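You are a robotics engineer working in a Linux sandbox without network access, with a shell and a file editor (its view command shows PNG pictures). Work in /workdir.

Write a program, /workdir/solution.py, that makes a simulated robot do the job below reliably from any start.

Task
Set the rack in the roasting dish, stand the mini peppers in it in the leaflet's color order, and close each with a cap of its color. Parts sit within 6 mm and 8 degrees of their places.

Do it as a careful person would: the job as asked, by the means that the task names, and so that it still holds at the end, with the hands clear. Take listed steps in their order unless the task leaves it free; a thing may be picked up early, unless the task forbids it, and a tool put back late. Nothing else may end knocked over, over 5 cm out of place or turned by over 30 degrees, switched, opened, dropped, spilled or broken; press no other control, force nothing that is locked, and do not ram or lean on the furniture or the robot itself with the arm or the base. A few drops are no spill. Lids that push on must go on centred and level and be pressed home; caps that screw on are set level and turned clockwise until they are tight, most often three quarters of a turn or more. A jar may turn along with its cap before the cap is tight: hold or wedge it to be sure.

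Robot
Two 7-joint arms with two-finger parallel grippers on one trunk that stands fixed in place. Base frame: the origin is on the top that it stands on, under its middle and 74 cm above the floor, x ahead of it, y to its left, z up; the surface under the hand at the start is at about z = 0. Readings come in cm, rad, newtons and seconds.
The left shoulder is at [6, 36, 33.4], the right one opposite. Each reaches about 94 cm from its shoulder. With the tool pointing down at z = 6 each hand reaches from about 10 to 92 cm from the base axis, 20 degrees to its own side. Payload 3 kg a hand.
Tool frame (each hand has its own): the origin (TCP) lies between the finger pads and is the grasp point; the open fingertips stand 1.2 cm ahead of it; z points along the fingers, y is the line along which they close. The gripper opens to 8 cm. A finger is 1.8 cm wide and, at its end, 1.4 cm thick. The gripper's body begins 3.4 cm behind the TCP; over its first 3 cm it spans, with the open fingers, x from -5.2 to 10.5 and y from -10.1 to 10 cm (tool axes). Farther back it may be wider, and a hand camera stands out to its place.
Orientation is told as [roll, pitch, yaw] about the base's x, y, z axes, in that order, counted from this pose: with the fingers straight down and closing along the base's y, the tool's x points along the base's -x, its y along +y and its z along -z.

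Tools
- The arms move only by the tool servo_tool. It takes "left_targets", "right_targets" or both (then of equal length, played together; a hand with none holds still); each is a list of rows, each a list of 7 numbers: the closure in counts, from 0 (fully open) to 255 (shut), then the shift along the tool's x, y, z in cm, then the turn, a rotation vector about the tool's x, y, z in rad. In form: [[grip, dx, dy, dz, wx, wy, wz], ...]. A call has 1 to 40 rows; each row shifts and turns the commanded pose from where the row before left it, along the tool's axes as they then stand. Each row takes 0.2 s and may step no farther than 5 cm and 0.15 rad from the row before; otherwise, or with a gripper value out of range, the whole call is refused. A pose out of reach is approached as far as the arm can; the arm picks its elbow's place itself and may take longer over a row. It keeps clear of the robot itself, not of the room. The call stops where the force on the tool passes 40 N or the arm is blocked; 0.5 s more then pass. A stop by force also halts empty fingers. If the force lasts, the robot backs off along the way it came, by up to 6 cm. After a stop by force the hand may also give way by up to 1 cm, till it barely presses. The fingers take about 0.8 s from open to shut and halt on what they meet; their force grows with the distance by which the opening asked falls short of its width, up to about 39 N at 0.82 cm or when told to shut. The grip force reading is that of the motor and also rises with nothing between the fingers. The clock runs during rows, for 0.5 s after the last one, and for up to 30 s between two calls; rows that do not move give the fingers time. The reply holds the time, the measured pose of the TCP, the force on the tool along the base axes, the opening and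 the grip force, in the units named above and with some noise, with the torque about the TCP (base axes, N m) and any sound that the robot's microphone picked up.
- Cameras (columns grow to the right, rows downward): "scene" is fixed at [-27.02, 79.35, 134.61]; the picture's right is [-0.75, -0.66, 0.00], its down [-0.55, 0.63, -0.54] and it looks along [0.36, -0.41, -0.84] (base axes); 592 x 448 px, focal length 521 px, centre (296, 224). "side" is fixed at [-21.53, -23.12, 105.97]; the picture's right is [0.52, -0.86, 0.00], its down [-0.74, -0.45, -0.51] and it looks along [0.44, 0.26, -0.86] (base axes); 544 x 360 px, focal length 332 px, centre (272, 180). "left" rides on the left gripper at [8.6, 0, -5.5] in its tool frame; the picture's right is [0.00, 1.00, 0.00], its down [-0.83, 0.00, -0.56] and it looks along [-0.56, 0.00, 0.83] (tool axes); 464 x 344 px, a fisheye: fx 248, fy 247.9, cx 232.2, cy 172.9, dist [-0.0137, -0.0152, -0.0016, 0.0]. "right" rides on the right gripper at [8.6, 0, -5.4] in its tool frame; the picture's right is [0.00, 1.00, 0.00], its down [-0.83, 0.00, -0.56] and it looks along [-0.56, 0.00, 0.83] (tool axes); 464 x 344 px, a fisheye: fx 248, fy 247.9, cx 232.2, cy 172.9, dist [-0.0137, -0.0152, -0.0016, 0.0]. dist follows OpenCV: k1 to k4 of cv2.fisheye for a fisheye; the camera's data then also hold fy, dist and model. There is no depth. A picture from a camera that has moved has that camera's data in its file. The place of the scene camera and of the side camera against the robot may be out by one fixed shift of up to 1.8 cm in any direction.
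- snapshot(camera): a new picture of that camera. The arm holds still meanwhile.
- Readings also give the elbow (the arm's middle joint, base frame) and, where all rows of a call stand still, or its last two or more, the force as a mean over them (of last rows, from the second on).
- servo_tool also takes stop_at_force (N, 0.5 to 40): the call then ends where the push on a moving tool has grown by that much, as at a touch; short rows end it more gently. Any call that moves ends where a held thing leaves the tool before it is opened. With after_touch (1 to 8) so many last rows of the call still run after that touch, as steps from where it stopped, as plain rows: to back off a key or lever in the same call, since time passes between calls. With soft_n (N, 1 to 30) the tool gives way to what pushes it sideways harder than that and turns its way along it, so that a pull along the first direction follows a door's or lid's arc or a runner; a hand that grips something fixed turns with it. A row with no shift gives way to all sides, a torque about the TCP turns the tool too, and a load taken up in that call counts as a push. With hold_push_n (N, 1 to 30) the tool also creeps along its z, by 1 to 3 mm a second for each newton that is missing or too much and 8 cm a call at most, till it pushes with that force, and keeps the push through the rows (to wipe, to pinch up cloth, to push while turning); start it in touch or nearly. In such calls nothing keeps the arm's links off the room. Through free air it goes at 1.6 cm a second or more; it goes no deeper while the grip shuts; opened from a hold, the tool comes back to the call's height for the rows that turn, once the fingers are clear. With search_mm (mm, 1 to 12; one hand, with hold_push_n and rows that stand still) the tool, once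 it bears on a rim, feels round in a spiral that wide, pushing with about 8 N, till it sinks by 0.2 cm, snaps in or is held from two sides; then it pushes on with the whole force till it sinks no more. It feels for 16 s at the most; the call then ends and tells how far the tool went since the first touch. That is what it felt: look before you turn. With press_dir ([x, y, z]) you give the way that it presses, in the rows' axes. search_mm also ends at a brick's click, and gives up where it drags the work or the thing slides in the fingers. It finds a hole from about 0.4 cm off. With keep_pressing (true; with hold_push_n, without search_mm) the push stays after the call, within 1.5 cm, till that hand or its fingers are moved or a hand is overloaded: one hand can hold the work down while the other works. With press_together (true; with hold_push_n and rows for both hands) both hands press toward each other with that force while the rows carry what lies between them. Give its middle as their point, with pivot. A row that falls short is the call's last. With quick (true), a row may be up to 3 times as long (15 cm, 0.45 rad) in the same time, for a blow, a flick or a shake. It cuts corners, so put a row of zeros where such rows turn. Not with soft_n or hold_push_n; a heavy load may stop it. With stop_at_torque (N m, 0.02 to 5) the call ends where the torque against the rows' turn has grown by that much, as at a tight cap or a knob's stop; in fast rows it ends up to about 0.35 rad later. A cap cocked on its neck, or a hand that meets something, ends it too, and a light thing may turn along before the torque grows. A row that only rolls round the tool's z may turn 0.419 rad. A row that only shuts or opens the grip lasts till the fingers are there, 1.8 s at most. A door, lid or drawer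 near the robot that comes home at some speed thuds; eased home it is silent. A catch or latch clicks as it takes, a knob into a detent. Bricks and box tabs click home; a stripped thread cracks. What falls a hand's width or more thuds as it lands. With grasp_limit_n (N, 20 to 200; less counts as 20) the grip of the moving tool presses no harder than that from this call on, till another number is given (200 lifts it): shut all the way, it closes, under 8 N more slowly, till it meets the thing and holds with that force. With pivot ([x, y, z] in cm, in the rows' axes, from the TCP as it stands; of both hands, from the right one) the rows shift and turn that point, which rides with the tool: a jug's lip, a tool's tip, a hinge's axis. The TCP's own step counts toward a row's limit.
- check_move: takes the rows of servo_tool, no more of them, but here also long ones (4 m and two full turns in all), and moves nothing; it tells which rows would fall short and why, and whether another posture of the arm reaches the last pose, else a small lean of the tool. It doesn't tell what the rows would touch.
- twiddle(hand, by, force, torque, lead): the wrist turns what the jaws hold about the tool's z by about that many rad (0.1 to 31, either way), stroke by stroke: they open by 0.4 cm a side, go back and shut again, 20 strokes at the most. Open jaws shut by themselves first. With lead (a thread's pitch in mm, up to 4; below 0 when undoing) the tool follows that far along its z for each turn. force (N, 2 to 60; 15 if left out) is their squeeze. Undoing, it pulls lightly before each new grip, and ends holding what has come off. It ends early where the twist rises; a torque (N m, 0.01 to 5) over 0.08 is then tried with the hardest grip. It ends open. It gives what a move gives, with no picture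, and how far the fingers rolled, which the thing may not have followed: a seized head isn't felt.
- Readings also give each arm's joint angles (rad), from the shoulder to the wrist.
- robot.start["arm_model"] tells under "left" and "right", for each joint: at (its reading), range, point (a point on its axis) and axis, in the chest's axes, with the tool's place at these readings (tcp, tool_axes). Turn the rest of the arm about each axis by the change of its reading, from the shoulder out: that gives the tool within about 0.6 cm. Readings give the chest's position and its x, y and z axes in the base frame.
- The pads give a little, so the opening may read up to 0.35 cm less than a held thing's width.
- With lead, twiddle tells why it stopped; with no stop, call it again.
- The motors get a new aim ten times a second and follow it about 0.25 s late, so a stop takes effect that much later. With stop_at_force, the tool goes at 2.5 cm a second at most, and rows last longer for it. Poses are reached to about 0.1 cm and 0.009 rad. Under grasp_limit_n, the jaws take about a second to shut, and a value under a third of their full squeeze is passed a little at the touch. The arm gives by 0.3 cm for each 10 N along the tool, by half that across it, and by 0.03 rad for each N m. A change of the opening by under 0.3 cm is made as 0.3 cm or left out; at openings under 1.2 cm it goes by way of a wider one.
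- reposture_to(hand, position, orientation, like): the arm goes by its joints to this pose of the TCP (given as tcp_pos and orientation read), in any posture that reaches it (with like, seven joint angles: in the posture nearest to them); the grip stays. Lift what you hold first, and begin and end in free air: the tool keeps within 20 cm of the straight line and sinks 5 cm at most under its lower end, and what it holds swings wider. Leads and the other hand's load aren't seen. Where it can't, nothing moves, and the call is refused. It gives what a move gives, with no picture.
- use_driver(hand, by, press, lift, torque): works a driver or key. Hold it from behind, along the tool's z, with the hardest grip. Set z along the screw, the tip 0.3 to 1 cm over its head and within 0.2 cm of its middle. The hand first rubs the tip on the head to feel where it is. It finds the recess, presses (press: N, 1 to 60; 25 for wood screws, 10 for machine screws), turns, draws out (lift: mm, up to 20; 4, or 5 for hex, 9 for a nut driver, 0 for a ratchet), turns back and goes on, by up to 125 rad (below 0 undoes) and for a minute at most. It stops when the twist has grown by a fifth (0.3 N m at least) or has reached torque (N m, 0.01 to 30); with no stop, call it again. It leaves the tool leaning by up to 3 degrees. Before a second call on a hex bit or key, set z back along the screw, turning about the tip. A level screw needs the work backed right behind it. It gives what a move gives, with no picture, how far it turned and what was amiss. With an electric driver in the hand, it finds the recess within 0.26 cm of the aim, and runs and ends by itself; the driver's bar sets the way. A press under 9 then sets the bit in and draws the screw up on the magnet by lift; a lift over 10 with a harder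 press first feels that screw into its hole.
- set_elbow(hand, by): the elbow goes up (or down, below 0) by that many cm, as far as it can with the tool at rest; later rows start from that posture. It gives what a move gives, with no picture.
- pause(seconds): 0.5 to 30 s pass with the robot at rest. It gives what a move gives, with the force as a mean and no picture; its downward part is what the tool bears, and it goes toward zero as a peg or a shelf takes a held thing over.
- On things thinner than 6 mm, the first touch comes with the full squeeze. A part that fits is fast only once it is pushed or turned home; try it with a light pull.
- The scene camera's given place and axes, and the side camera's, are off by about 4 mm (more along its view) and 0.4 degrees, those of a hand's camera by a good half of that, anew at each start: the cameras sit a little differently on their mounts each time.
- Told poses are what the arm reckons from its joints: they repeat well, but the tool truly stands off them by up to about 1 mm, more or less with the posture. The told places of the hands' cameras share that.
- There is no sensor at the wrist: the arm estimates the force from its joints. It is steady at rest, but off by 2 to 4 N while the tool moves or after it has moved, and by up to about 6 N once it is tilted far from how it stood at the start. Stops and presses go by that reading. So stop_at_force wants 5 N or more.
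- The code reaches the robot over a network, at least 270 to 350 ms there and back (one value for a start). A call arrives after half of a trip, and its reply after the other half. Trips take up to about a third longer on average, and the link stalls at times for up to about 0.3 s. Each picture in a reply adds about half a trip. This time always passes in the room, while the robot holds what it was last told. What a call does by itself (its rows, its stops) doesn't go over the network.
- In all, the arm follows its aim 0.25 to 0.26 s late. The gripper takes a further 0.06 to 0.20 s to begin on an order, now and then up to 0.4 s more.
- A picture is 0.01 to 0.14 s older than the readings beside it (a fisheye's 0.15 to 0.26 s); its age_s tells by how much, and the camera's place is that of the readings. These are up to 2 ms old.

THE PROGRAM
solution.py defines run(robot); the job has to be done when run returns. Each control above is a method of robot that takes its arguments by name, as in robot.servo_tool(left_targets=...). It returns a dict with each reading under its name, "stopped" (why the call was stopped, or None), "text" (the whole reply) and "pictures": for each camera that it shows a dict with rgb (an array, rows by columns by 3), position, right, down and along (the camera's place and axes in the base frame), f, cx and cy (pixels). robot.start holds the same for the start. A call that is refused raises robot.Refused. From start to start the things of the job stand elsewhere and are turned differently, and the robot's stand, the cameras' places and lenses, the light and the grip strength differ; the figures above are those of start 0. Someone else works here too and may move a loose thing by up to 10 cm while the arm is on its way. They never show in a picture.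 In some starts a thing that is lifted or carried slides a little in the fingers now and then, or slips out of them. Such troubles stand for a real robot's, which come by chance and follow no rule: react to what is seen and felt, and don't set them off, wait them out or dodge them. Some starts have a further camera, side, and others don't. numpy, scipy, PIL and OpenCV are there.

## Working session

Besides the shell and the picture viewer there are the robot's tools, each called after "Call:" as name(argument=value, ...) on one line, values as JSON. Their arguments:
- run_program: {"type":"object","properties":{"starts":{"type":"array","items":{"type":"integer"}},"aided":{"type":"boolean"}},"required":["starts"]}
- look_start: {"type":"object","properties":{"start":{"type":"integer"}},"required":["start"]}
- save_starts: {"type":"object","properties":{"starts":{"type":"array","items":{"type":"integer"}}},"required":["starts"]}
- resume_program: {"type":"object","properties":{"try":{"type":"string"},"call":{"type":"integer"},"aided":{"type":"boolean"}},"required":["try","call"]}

Start 0 reads:
t: 0.0
left_tcp_pos: [52.71, 63.35, 28.28]
left_orientation: [0.0, 0.0, 0.0]
left_ft_force: [0.0, 0.0, 0.0]
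left_torque: [0.0, 0.0, 0.0]
left_finger_gap: 8.0
left_grasp_force: 0.0
left_joint angles: [-0.562, 0.035, 0.033, 2.161, -0.002, 0.948, -0.529]
left_elbow: [14.0, 40.68, 64.68]
right_tcp_pos: [57.3, -36.07, 24.09]
right_orientation: [-0.002, 0.0, -0.002]
right_ft_force: [0.0, 0.0, 0.0]
right_torque: [0.0, 0.0, 0.0]
right_finger_gap: 8.0
right_grasp_force: 0.1
right_joint angles: [0.028, 0.016, -0.028, 2.304, -0.002, 0.822, 0.002]
right_elbow: [14.7, -36.0, 64.9]
chest position: [0.02, 0.02, 33.41]
chest axes: [[1.0, 0.0, 0.0], [0.0, 1.0, 0.0], [0.0, 0.0, 1.0]]
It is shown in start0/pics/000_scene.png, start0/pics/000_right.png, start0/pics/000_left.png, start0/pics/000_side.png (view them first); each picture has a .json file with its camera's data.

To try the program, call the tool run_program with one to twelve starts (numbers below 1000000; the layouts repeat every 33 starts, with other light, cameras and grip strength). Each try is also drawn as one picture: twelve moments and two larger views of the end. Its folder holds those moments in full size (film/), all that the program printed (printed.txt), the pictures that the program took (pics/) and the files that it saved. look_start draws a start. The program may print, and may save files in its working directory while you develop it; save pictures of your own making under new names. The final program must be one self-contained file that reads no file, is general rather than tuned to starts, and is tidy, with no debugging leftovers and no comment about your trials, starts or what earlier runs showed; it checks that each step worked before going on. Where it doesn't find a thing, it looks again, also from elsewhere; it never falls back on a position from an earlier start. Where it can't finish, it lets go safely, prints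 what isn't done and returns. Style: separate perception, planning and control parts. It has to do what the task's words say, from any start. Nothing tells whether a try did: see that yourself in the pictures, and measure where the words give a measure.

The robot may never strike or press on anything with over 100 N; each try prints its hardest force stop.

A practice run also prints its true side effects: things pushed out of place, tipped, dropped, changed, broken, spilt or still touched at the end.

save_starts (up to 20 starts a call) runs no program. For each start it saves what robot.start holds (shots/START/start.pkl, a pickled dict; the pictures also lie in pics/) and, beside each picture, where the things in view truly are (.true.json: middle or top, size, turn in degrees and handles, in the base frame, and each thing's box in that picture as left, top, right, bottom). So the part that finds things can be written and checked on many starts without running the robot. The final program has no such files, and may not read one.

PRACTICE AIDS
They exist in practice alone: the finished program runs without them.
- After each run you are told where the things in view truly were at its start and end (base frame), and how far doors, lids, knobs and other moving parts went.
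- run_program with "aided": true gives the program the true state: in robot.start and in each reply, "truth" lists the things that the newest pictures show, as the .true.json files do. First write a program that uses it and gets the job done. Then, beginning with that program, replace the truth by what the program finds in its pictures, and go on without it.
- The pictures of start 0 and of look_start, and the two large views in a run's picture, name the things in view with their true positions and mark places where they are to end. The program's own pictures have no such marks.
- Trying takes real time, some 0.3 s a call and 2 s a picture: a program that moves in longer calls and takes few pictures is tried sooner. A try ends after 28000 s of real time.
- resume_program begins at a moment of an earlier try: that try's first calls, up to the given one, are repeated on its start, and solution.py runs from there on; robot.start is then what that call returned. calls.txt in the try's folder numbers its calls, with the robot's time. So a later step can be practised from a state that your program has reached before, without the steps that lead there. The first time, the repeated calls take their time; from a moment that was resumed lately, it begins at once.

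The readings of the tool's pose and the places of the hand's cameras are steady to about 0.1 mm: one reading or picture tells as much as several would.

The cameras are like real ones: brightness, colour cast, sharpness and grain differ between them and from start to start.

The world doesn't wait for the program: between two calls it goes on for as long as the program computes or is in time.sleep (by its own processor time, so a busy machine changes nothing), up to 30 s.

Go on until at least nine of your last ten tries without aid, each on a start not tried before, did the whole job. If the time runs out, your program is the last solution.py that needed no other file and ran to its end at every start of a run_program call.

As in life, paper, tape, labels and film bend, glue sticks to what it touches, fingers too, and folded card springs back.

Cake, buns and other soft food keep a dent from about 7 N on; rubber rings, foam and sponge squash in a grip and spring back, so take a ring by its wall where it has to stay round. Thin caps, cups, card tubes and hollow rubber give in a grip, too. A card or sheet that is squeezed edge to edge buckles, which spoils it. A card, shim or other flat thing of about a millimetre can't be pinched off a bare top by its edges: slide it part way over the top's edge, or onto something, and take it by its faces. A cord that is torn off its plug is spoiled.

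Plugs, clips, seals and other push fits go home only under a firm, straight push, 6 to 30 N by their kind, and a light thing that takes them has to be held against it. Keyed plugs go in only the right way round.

```bash
cd /workdir; ls -laR . | head -50; for f in start0/pics/*.json; do echo $f; cat $f; echo; done
```

```text
.:
total 16
drwxr-xr-x  4 agent agent 4096 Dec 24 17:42 .
drwxr-xr-x 22 root  root  4096 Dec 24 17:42 ..
drwxr-xr-x  2 agent agent 4096 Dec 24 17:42 pics
drwxr-xr-x  3 agent agent 4096 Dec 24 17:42 start0

./pics:
total 8
drwxr-xr-x 2 agent agent 4096 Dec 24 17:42 .
drwxr-xr-x 4 agent agent 4096 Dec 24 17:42 ..

./start0:
total 12
drwxr-xr-x 3 agent agent 4096 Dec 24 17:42 .
drwxr-xr-x 4 agent agent 4096 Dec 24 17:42 ..
drwxr-xr-x 2 agent agent 4096 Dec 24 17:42 pics

./start0/pics:
total 1224
drwxr-xr-x 2 agent agent   4096 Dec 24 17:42 .
drwxr-xr-x 3 agent agent   4096 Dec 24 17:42 ..
-rw-r--r-- 1 agent agent    267 Jan  1  1970 000_left.json
-rw-r--r-- 1 agent agent 205908 Jan  1  1970 000_left.png
-rw-r--r-- 1 agent agent    267 Jan  1  1970 000_right.json
-rw-r--r-- 1 agent agent 222492 Jan  1  1970 000_right.png
-rw-r--r-- 1 agent agent    196 Jan  1  1970 000_scene.json
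-rw-r--r-- 1 agent agent 456776 Jan  1  1970 000_scene.png
-rw-r--r-- 1 agent agent    197 Jan  1  1970 000_side.json
-rw-r--r-- 1 agent agent 335640 Jan  1  1970 000_side.png
start0/pics/000_left.json
{"position": [44.01, 63.28, 33.74], "right": [0.0006, 1.0, 0.0013], "down": [0.8271, -0.0012, 0.5621], "along": [0.5621, 0.0008, -0.8271], "f": 248.0, "cx": 232.2, "cy": 172.9, "fy": 247.9, "dist": [-0.0137, -0.0152, -0.0016, 0.0], "model": "fisheye", "age_s": 0.197}
start0/pics/000_right.json
{"position": [48.57, -36.06, 29.61], "right": [0.0023, 1.0, -0.0], "down": [0.8268, -0.0018, 0.5625], "along": [0.5625, -0.0013, -0.8268], "f": 248.0, "cx": 232.2, "cy": 172.9, "fy": 247.9, "dist": [-0.0137, -0.0152, -0.0016, 0.0], "model": "fisheye", "age_s": 0.209}
start0/pics/000_scene.json
{"position": [-27.02, 79.35, 134.61], "right": [-0.7539, -0.657, 0.0], "down": [-0.551, 0.6322, -0.5447], "along": [0.3579, -0.4107, -0.8386], "f": 521.3, "cx": 296.0, "cy": 224.0, "age_s": 0.108}
start0/pics/000_side.json
{"position": [-21.53, -23.12, 105.97], "right": [0.5184, -0.8551, 0.0], "down": [-0.7359, -0.4461, -0.5093], "along": [0.4355, 0.264, -0.8606], "f": 331.6, "cx": 272.0, "cy": 180.0, "age_s": 0.062}
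```

View /workdir/start0/pics/000_scene.png

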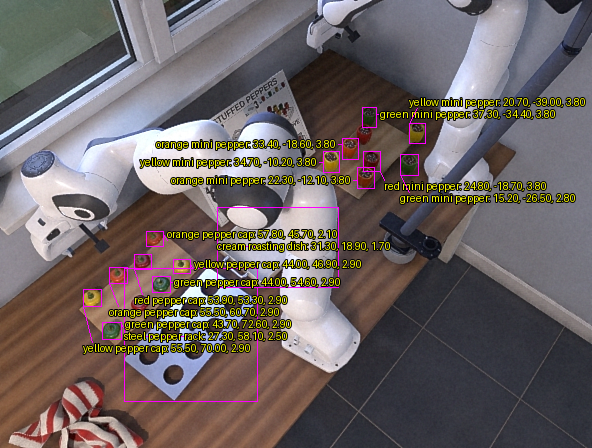

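View /workdir/start0/pics/000_right.png

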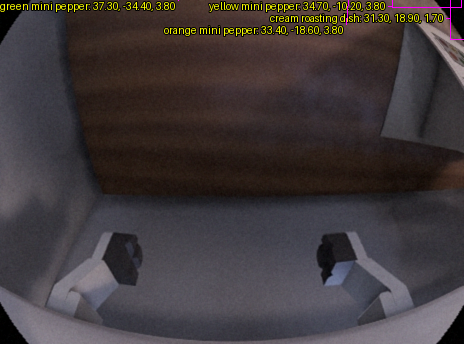

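View /workdir/start0/pics/000_left.png

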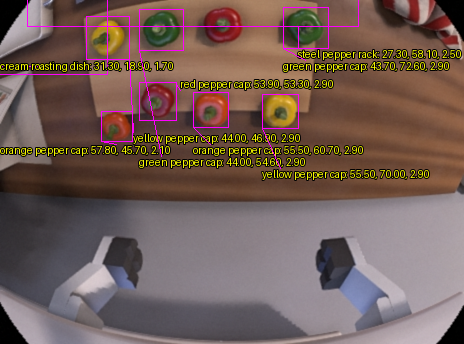

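View /workdir/start0/pics/000_side.png

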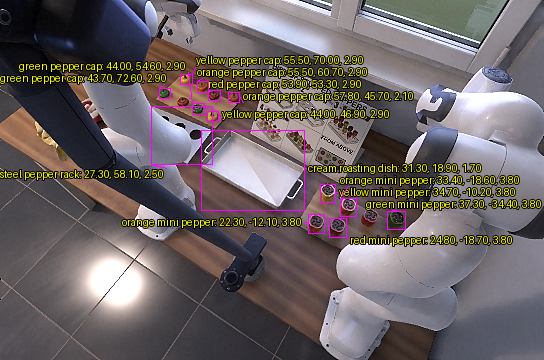

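Call:
save_starts(starts=[0,1,2,3,4,5,6,7,8,9,10,11,12,13,14,15,16,17,18,19])

```text
shots/0: start.pkl, pics/000_scene.true.json, pics/000_right.true.json, pics/000_left.true.json, pics/000_side.true.json
shots/1: start.pkl, pics/000_scene.true.json, pics/000_right.true.json, pics/000_left.true.json, pics/000_side.true.json
shots/2: start.pkl, pics/000_scene.true.json, pics/000_right.true.json, pics/000_left.true.json, pics/000_side.true.json
shots/3: start.pkl, pics/000_scene.true.json, pics/000_right.true.json, pics/000_left.true.json, pics/000_side.true.json
shots/4: start.pkl, pics/000_scene.true.json, pics/000_right.true.json, pics/000_left.true.json, pics/000_side.true.json
shots/5: start.pkl, pics/000_scene.true.json, pics/000_right.true.json, pics/000_left.true.json, pics/000_side.true.json
shots/6: start.pkl, pics/000_scene.true.json, pics/000_right.true.json, pics/000_left.true.json, pics/000_side.true.json
shots/7: start.pkl, pics/000_scene.true.json, pics/000_right.true.json, pics/000_left.true.json, pics/000_side.true.json
shots/8: start.pkl, pics/000_scene.true.json, pics/000_right.true.json, pics/000_left.true.json, pics/000_side.true.json
shots/9: start.pkl, pics/000_scene.true.json, pics/000_right.true.json, pics/000_left.true.json, pics/000_side.true.json
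shots/10: start.pkl, pics/000_scene.true.json, pics/000_right.true.json, pics/000_left.true.json, pics/000_side.true.json
shots/11: start.pkl, pics/000_scene.true.json, pics/000_right.true.json, pics/000_left.true.json, pics/000_side.true.json
shots/12: start.pkl, pics/000_scene.true.json, pics/000_right.true.json, pics/000_left.true.json, pics/000_side.true.json
shots/13: start.pkl, pics/000_scene.true.json, pics/000_right.true.json, pics/000_left.true.json, pics/000_side.true.json
shots/14: start.pkl, pics/000_scene.true.json, pics/000_right.true.json, pics/000_left.true.json, pics/000_side.true.json
shots/15: start.pkl, pics/000_scene.true.json, pics/000_right.true.json, pics/000_left.true.json, pics/000_side.true.json
shots/16: start.pkl, pics/000_scene.true.json, pics/000_right.true.json, pics/000_left.true.json, pics/000_side.true.json
shots/17: start.pkl, pics/000_scene.true.json, pics/000_right.true.json, pics/000_left.true.json, pics/000_side.true.json
shots/18: start.pkl, pics/000_scene.true.json, pics/000_right.true.json, pics/000_left.true.json, pics/000_side.true.json
shots/19: start.pkl, pics/000_scene.true.json, pics/000_right.true.json, pics/000_left.true.json, pics/000_side.true.json
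```

```bash
cd /workdir; ls -R shots | head -40; nproc; free -g; python3 -c "import cv2,scipy,numpy,sys;print(cv2.__version__,scipy.__version__,numpy.__version__,sys.version)"; pip list 2>/dev/null
```

```text
shots:
0
1
10
11
12
13
14
15
16
17
18
19
2
3
4
5
6
7
8
9

shots/0:
pics
start.pkl

shots/0/pics:
000_left.json
000_left.png
000_left.true.json
000_right.json
000_right.png
000_right.true.json
000_scene.json
000_scene.png
000_scene.true.json
000_side.json
000_side.png
000_side.true.json

2
               total        used        free      shared  buff/cache   available
Mem:               3           0           3           0           0           3
Swap:              0           0           0
4.12.0 1.16.1 2.3.5 3.13.15 (main, Aug  5 2026, 12:25:43) [GCC 15.3.0]
```

```bash
cd /workdir; cat shots/0/pics/000_scene.true.json; echo; cat shots/0/pics/000_side.true.json; echo; python3 -c "
import pickle
s=pickle.load(open('shots/0/start.pkl','rb'))
for k,v in s.items():
    if k=='pictures':
        for c,p in v.items(): print(c,{a:(b if a!='rgb' else b.shape) for a,b in p.items()})
    else: print(k,repr(v))
"
```

```text
{"time_s": 0.0, "things": [{"name": "cream roasting dish", "centre": [31.3, 18.9, 1.7], "size": [40.4, 19.0, 3.4], "yaw": -91.0, "tilt": 0, "foot_top_z": [0.0, 3.4], "box": [217, 207, 338, 287]}, {"name": "steel pepper rack", "centre": [27.3, 58.1, 2.5], "size": [33.3, 17.8, 5.0], "yaw": -85.0, "tilt": 0, "foot_top_z": [0.0, 5.0], "box": [124, 268, 257, 401]}, {"name": "red mini pepper", "centre": [24.8, -18.7, 3.8], "size": [5.2, 5.1, 5.6], "yaw": -89.0, "tilt": 0, "foot_top_z": [1.0, 6.6], "box": [363, 151, 380, 171]}, {"name": "red pepper cap", "centre": [53.9, 53.3, 2.9], "size": [4.9, 4.9, 3.9], "yaw": 147.0, "tilt": 0, "foot_top_z": [1.0, 4.9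], "box": [134, 254, 151, 269]}, {"name": "yellow mini pepper", "centre": [34.7, -10.2, 3.8], "size": [5.2, 5.1, 5.6], "yaw": 155.0, "tilt": 0, "foot_top_z": [1.0, 6.6], "box": [323, 151, 339, 172]}, {"name": "yellow pepper cap", "centre": [44.0, 46.9, 2.9], "size": [4.9, 4.9, 3.9], "yaw": -50.0, "tilt": 0, "foot_top_z": [1.0, 4.9], "box": [173, 259, 190, 273]}, {"name": "green mini pepper", "centre": [37.3, -34.4, 3.8], "size": [5.2, 5.1, 5.6], "yaw": 124.0, "tilt": 0, "foot_top_z": [1.0, 6.6], "box": [362, 107, 376, 127]}, {"name": "green pepper cap", "centre": [43.7, 72.6, 2.9], "size": [4.9, 4.9, 3.9], "yaw": -56.0, "tilt": 0, "foot_top_z": [1.0, 4.9], "box": [102, 322, 121, 339]}, {"name": "orange mini pepper", "centre": [22.3, -12.1, 3.8], "size": [5.2, 5.1, 5.6], "yaw": 2.0, "tilt": 0, "foot_top_z": [1.0, 6.6], "box": [357, 167, 374, 188]}, {"name": "orange pepper cap", "centre": [55.5, 60.7, 2.9], "size": [4.9, 4.9, 3.9], "yaw": -96.0, "tilt": 0, "foot_top_z": [1.0, 4.9], "box": [109, 267, 127, 283]}, {"name": "orange mini pepper", "centre": [33.4, -18.6, 3.8], "size": [5.2, 5.1, 5.6], "yaw": 11.0, "tilt": 0, "foot_top_z": [1.0, 6.6], "box": [342, 138, 358, 159]}, {"name": "orange pepper cap", "centre": [57.8, 45.7, 2.1], "size": [4.9, 4.9, 3.9], "yaw": 12.0, "tilt": 8, "foot_top_z": [-0.2, 4.4], "box": [146, 231, 163, 246]}, {"name": "green mini pepper", "centre": [15.2, -26.5, 2.8], "size": [5.2, 5.1, 5.6], "yaw": 71.0, "tilt": 0, "foot_top_z": [0.0, 5.6], "box": [400, 154, 418, 175]}, {"name": "green pepper cap", "centre": [44.0, 54.6, 2.9], "size": [4.9, 4.9, 3.9], "yaw": 110.0, "tilt": 0, "foot_top_z": [1.0, 4.9], "box": [152, 276, 170, 292]}, {"name": "yellow mini pepper", "centre": [20.7, -39.0, 3.8], "size": [5.2, 5.1, 5.6], "yaw": -52.0, "tilt": 0, "foot_top_z":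 [1.0, 6.6], "box": [409, 123, 425, 143]}, {"name": "yellow pepper cap", "centre": [55.5, 70.0, 2.9], "size": [4.9, 4.9, 3.9], "yaw": 175.0, "tilt": 0, "foot_top_z": [1.0, 4.9], "box": [83, 289, 101, 306]}]}
{"time_s": 0.0, "things": [{"name": "cream roasting dish", "centre": [31.3, 18.9, 1.7], "size": [40.4, 19.0, 3.4], "yaw": -91.0, "tilt": 0, "foot_top_z": [0.0, 3.4], "box": [201, 130, 304, 210]}, {"name": "steel pepper rack", "centre": [27.3, 58.1, 2.5], "size": [33.3, 17.8, 5.0], "yaw": -85.0, "tilt": 0, "foot_top_z": [0.0, 5.0], "box": [151, 106, 212, 164]}, {"name": "red mini pepper", "centre": [24.8, -18.7, 3.8], "size": [5.2, 5.1, 5.6], "yaw": -89.0, "tilt": 0, "foot_top_z": [1.0, 6.6], "box": [329, 218, 346, 237]}, {"name": "red pepper cap", "centre": [53.9, 53.3, 2.9], "size": [4.9, 4.9, 3.9], "yaw": 147.0, "tilt": 0, "foot_top_z": [1.0, 4.9], "box": [208, 90, 220, 100]}, {"name": "yellow mini pepper", "centre": [34.7, -10.2, 3.8], "size": [5.2, 5.1, 5.6], "yaw": 155.0, "tilt": 0, "foot_top_z": [1.0, 6.6], "box": [320, 184, 335, 202]}, {"name": "yellow pepper cap", "centre": [44.0, 46.9, 2.9], "size": [4.9, 4.9, 3.9], "yaw": -50.0, "tilt": 0, "foot_top_z": [1.0, 4.9], "box": [207, 111, 218, 121]}, {"name": "green mini pepper", "centre": [37.3, -34.4, 3.8], "size": [5.2, 5.1, 5.6], "yaw": 124.0, "tilt": 0, "foot_top_z": [1.0, 6.6], "box": [387, 211, 405, 229]}, {"name": "green pepper cap", "centre": [43.7, 72.6, 2.9], "size": [4.9, 4.9, 3.9], "yaw": -56.0, "tilt": 0, "foot_top_z": [1.0, 4.9], "box": [159, 88, 170, 98]}, {"name": "orange mini pepper", "centre": [22.3, -12.1, 3.8], "size": [5.2, 5.1, 5.6], "yaw": 2.0, "tilt": 0, "foot_top_z": [1.0, 6.6], "box": [308, 214, 324, 233]}, {"name": "orange pepper cap", "centre": [55.5, 60.7, 2.9], "size": [4.9, 4.9, 3.9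], "yaw": -96.0, "tilt": 0, "foot_top_z": [1.0, 4.9], "box": [197, 81, 208, 92]}, {"name": "orange mini pepper", "centre": [33.4, -18.6, 3.8], "size": [5.2, 5.1, 5.6], "yaw": 11.0, "tilt": 0, "foot_top_z": [1.0, 6.6], "box": [340, 198, 356, 216]}, {"name": "orange pepper cap", "centre": [57.8, 45.7, 2.1], "size": [4.9, 4.9, 3.9], "yaw": 12.0, "tilt": 8, "foot_top_z": [-0.2, 4.4], "box": [228, 92, 239, 102]}, {"name": "green mini pepper", "centre": [15.2, -26.5, 2.8], "size": [5.2, 5.1, 5.6], "yaw": 71.0, "tilt": 0, "foot_top_z": [0.0, 5.6]}, {"name": "green pepper cap", "centre": [44.0, 54.6, 2.9], "size": [4.9, 4.9, 3.9], "yaw": 110.0, "tilt": 0, "foot_top_z": [1.0, 4.9], "box": [192, 103, 204, 114]}, {"name": "yellow mini pepper", "centre": [20.7, -39.0, 3.8], "size": [5.2, 5.1, 5.6], "yaw": -52.0, "tilt": 0, "foot_top_z": [1.0, 6.6]}, {"name": "yellow pepper cap", "centre": [55.5, 70.0, 2.9], "size": [4.9, 4.9, 3.9], "yaw": 175.0, "tilt": 0, "foot_top_z": [1.0, 4.9], "box": [180, 74, 192, 84]}]}
stopped None
text 't: 0.0\nleft_tcp_pos: [52.71, 63.35, 28.28]\nleft_orientation: [0.0, 0.0, 0.0]\nleft_ft_force: [0.0, 0.0, 0.0]\nleft_torque: [0.0, 0.0, 0.0]\nleft_finger_gap: 8.0\nleft_grasp_force: 0.0\nleft_joint angles: [-0.562, 0.035, 0.033, 2.161, -0.002, 0.948, -0.529]\nleft_elbow: [14.0, 40.68, 64.68]\nright_tcp_pos: [57.3, -36.07, 24.09]\nright_orientation: [-0.002, 0.0, -0.002]\nright_ft_force: [0.0, 0.0, 0.0]\nright_torque: [0.0, 0.0, 0.0]\nright_finger_gap: 8.0\nright_grasp_force: 0.1\nright_joint angles: [0.028, 0.016, -0.028, 2.304, -0.002, 0.822, 0.002]\nright_elbow: [14.7, -36.0, 64.9]\nchest position: [0.02, 0.02, 33.41]\nchest axes: [[1.0, 0.0, 0.0], [0.0, 1.0, 0.0], [0.0, 0.0, 1.0]]'
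t 0.0
left_tcp_pos [52.71, 63.35, 28.28]
left_orientation [0.0, 0.0, 0.0]
left_ft_force [0.0, 0.0, 0.0]
left_torque [0.0, 0.0, 0.0]
left_finger_gap 8.0
left_grasp_force 0.0
left_joint angles [-0.562, 0.035, 0.033, 2.161, -0.002, 0.948, -0.529]
left_elbow [14.0, 40.68, 64.68]
right_tcp_pos [57.3, -36.07, 24.09]
right_orientation [-0.002, 0.0, -0.002]
right_ft_force [0.0, 0.0, 0.0]
right_torque [0.0, 0.0, 0.0]
right_finger_gap 8.0
right_grasp_force 0.1
right_joint angles [0.028, 0.016, -0.028, 2.304, -0.002, 0.822, 0.002]
right_elbow [14.7, -36.0, 64.9]
chest position [0.02, 0.02, 33.41]
chest axes [[1.0, 0.0, 0.0], [0.0, 1.0, 0.0], [0.0, 0.0, 1.0]]
scene {'position': array([-27.02,  79.35, 134.61]), 'right': array([-0.7539, -0.657 ,  0.    ]), 'down': array([-0.551 ,  0.6322, -0.5447]), 'along': array([ 0.3579, -0.4107, -0.8386]), 'f': 521.3, 'cx': 296.0, 'cy': 224.0, 'age_s': 0.108, 'rgb': (448, 592, 3)}
right {'position': array([ 48.57, -36.06,  29.61]), 'right': array([ 0.0023,  1.    , -0.    ]), 'down': array([ 0.8268, -0.0018,  0.5625]), 'along': array([ 0.5625, -0.0013, -0.8268]), 'f': 248.0, 'cx': 232.2, 'cy': 172.9, 'fy': 247.9, 'dist': array([-0.0137, -0.0152, -0.0016,  0.    ]), 'model': 'fisheye', 'age_s': 0.209, 'rgb': (344, 464, 3)}
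left {'position': array([44.01, 63.28, 33.74]), 'right': array([6.0e-04, 1.0e+00, 1.3e-03]), 'down': array([ 0.8271, -0.0012,  0.5621]), 'along': array([ 5.621e-01,  8.000e-04, -8.271e-01]), 'f': 248.0, 'cx': 232.2, 'cy': 172.9, 'fy': 247.9, 'dist': array([-0.0137, -0.0152, -0.0016,  0.    ]), 'model': 'fisheye', 'age_s': 0.197, 'rgb': (344, 464, 3)}
side {'position': array([-21.53, -23.12, 105.97]), 'right': array([ 0.5184, -0.8551,  0.    ]), 'down': array([-0.7359, -0.4461, -0.5093]), 'along': array([ 0.4355,  0.264 , -0.8606]), 'f': 331.6, 'cx': 272.0, 'cy': 180.0, 'age_s': 0.062, 'rgb': (360, 544, 3)}
arm_model {'left': {'at': [-0.562, 0.03403, 0.03246, 2.16019, -0.0014, 0.94719, -0.52831], 'range': [[-2.86234, 2.86234], [-1.72788, 1.72788], [-2.86234, 2.86234], [0.10472, 3.03687], [-2.86234, 2.86234], [-0.57596, 3.12414], [-3.64774, 2.07694]], 'point': [[6.0, 36.0, 0.0], [6.0, 36.0, 0.0], [6.91, 36.57, 31.59], [14.03, 40.74, 31.3], [45.1, 58.91, 15.58], [45.1, 58.91, 15.58], [52.7, 63.35, 4.89]], 'axis': [[0.0, 0.0, -1.0], [-0.5329, 0.8462, 0.0], [-0.0288, -0.0182, -0.9994], [-0.5052, 0.863, -0.0011], [-0.701, -0.4096, 0.5838], [-0.5045, 0.8634, 0.0001], [-0.0002, -0.0002, 1.0]], 'slides': [False, False, False, False, False, False, False], 'tcp': [52.7, 63.35, -5.11], 'tool_axes': [[-1.0, -0.0004, -0.0002], [-0.0004, 1.0, 0.0002], [0.0002, 0.0002, -1.0]]}, 'right': {'at': [0.02775, 0.01501, -0.0288, 2.30383, -0.0014, 0.82205, 0.00105], 'range': [[-2.86234, 2.86234], [-1.72788, 1.72788], [-2.86234, 2.86234], [0.10472, 3.03687], [-2.86234, 2.86234], [-0.57596, 3.12414], [-3.64774, 2.07694]], 'point': [[6.0, -36.0, 0.0], [6.0, -36.0, 0.0], [6.47, -35.99, 31.6], [14.72, -36.0, 31.48], [48.48, -36.04, 11.4], [48.48, -36.04, 11.4], [57.29, -36.06, 0.71]], 'axis': [[0.0,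 0.0, 1.0], [-0.0277, 0.9996, 0.0], [0.015, 0.0004, 0.9999], [0.0011, 1.0, -0.0004], [0.733, -0.0011, -0.6803], [0.0001, 1.0, -0.0014], [0.0006, -0.0014, -1.0]], 'slides': [False, False, False, False, False, False, False], 'tcp': [57.29, -36.07, -9.29], 'tool_axes': [[-1.0, 0.0011, -0.0006], [0.0011, 1.0, -0.0014], [0.0006, -0.0014, -1.0]]}}
```

Call:
save_starts(starts=[20,21,22,23,24,25,26,27,28,29,30,31,32])

```text
shots/20: start.pkl, pics/000_scene.true.json, pics/000_right.true.json, pics/000_left.true.json, pics/000_side.true.json
shots/21: start.pkl, pics/000_scene.true.json, pics/000_right.true.json, pics/000_left.true.json, pics/000_side.true.json
shots/22: start.pkl, pics/000_scene.true.json, pics/000_right.true.json, pics/000_left.true.json, pics/000_side.true.json
shots/23: start.pkl, pics/000_scene.true.json, pics/000_right.true.json, pics/000_left.true.json, pics/000_side.true.json
shots/24: start.pkl, pics/000_scene.true.json, pics/000_right.true.json, pics/000_left.true.json, pics/000_side.true.json
shots/25: start.pkl, pics/000_scene.true.json, pics/000_right.true.json, pics/000_left.true.json, pics/000_side.true.json
shots/26: start.pkl, pics/000_scene.true.json, pics/000_right.true.json, pics/000_left.true.json, pics/000_side.true.json
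shots/27: start.pkl, pics/000_scene.true.json, pics/000_right.true.json, pics/000_left.true.json, pics/000_side.true.json
shots/28: start.pkl, pics/000_scene.true.json, pics/000_right.true.json, pics/000_left.true.json, pics/000_side.true.json
shots/29: start.pkl, pics/000_scene.true.json, pics/000_right.true.json, pics/000_left.true.json, pics/000_side.true.json
shots/30: start.pkl, pics/000_scene.true.json, pics/000_right.true.json, pics/000_left.true.json, pics/000_side.true.json
shots/31: start.pkl, pics/000_scene.true.json, pics/000_right.true.json, pics/000_left.true.json, pics/000_side.true.json
shots/32: start.pkl, pics/000_scene.true.json, pics/000_right.true.json, pics/000_left.true.json, pics/000_side.true.json
```

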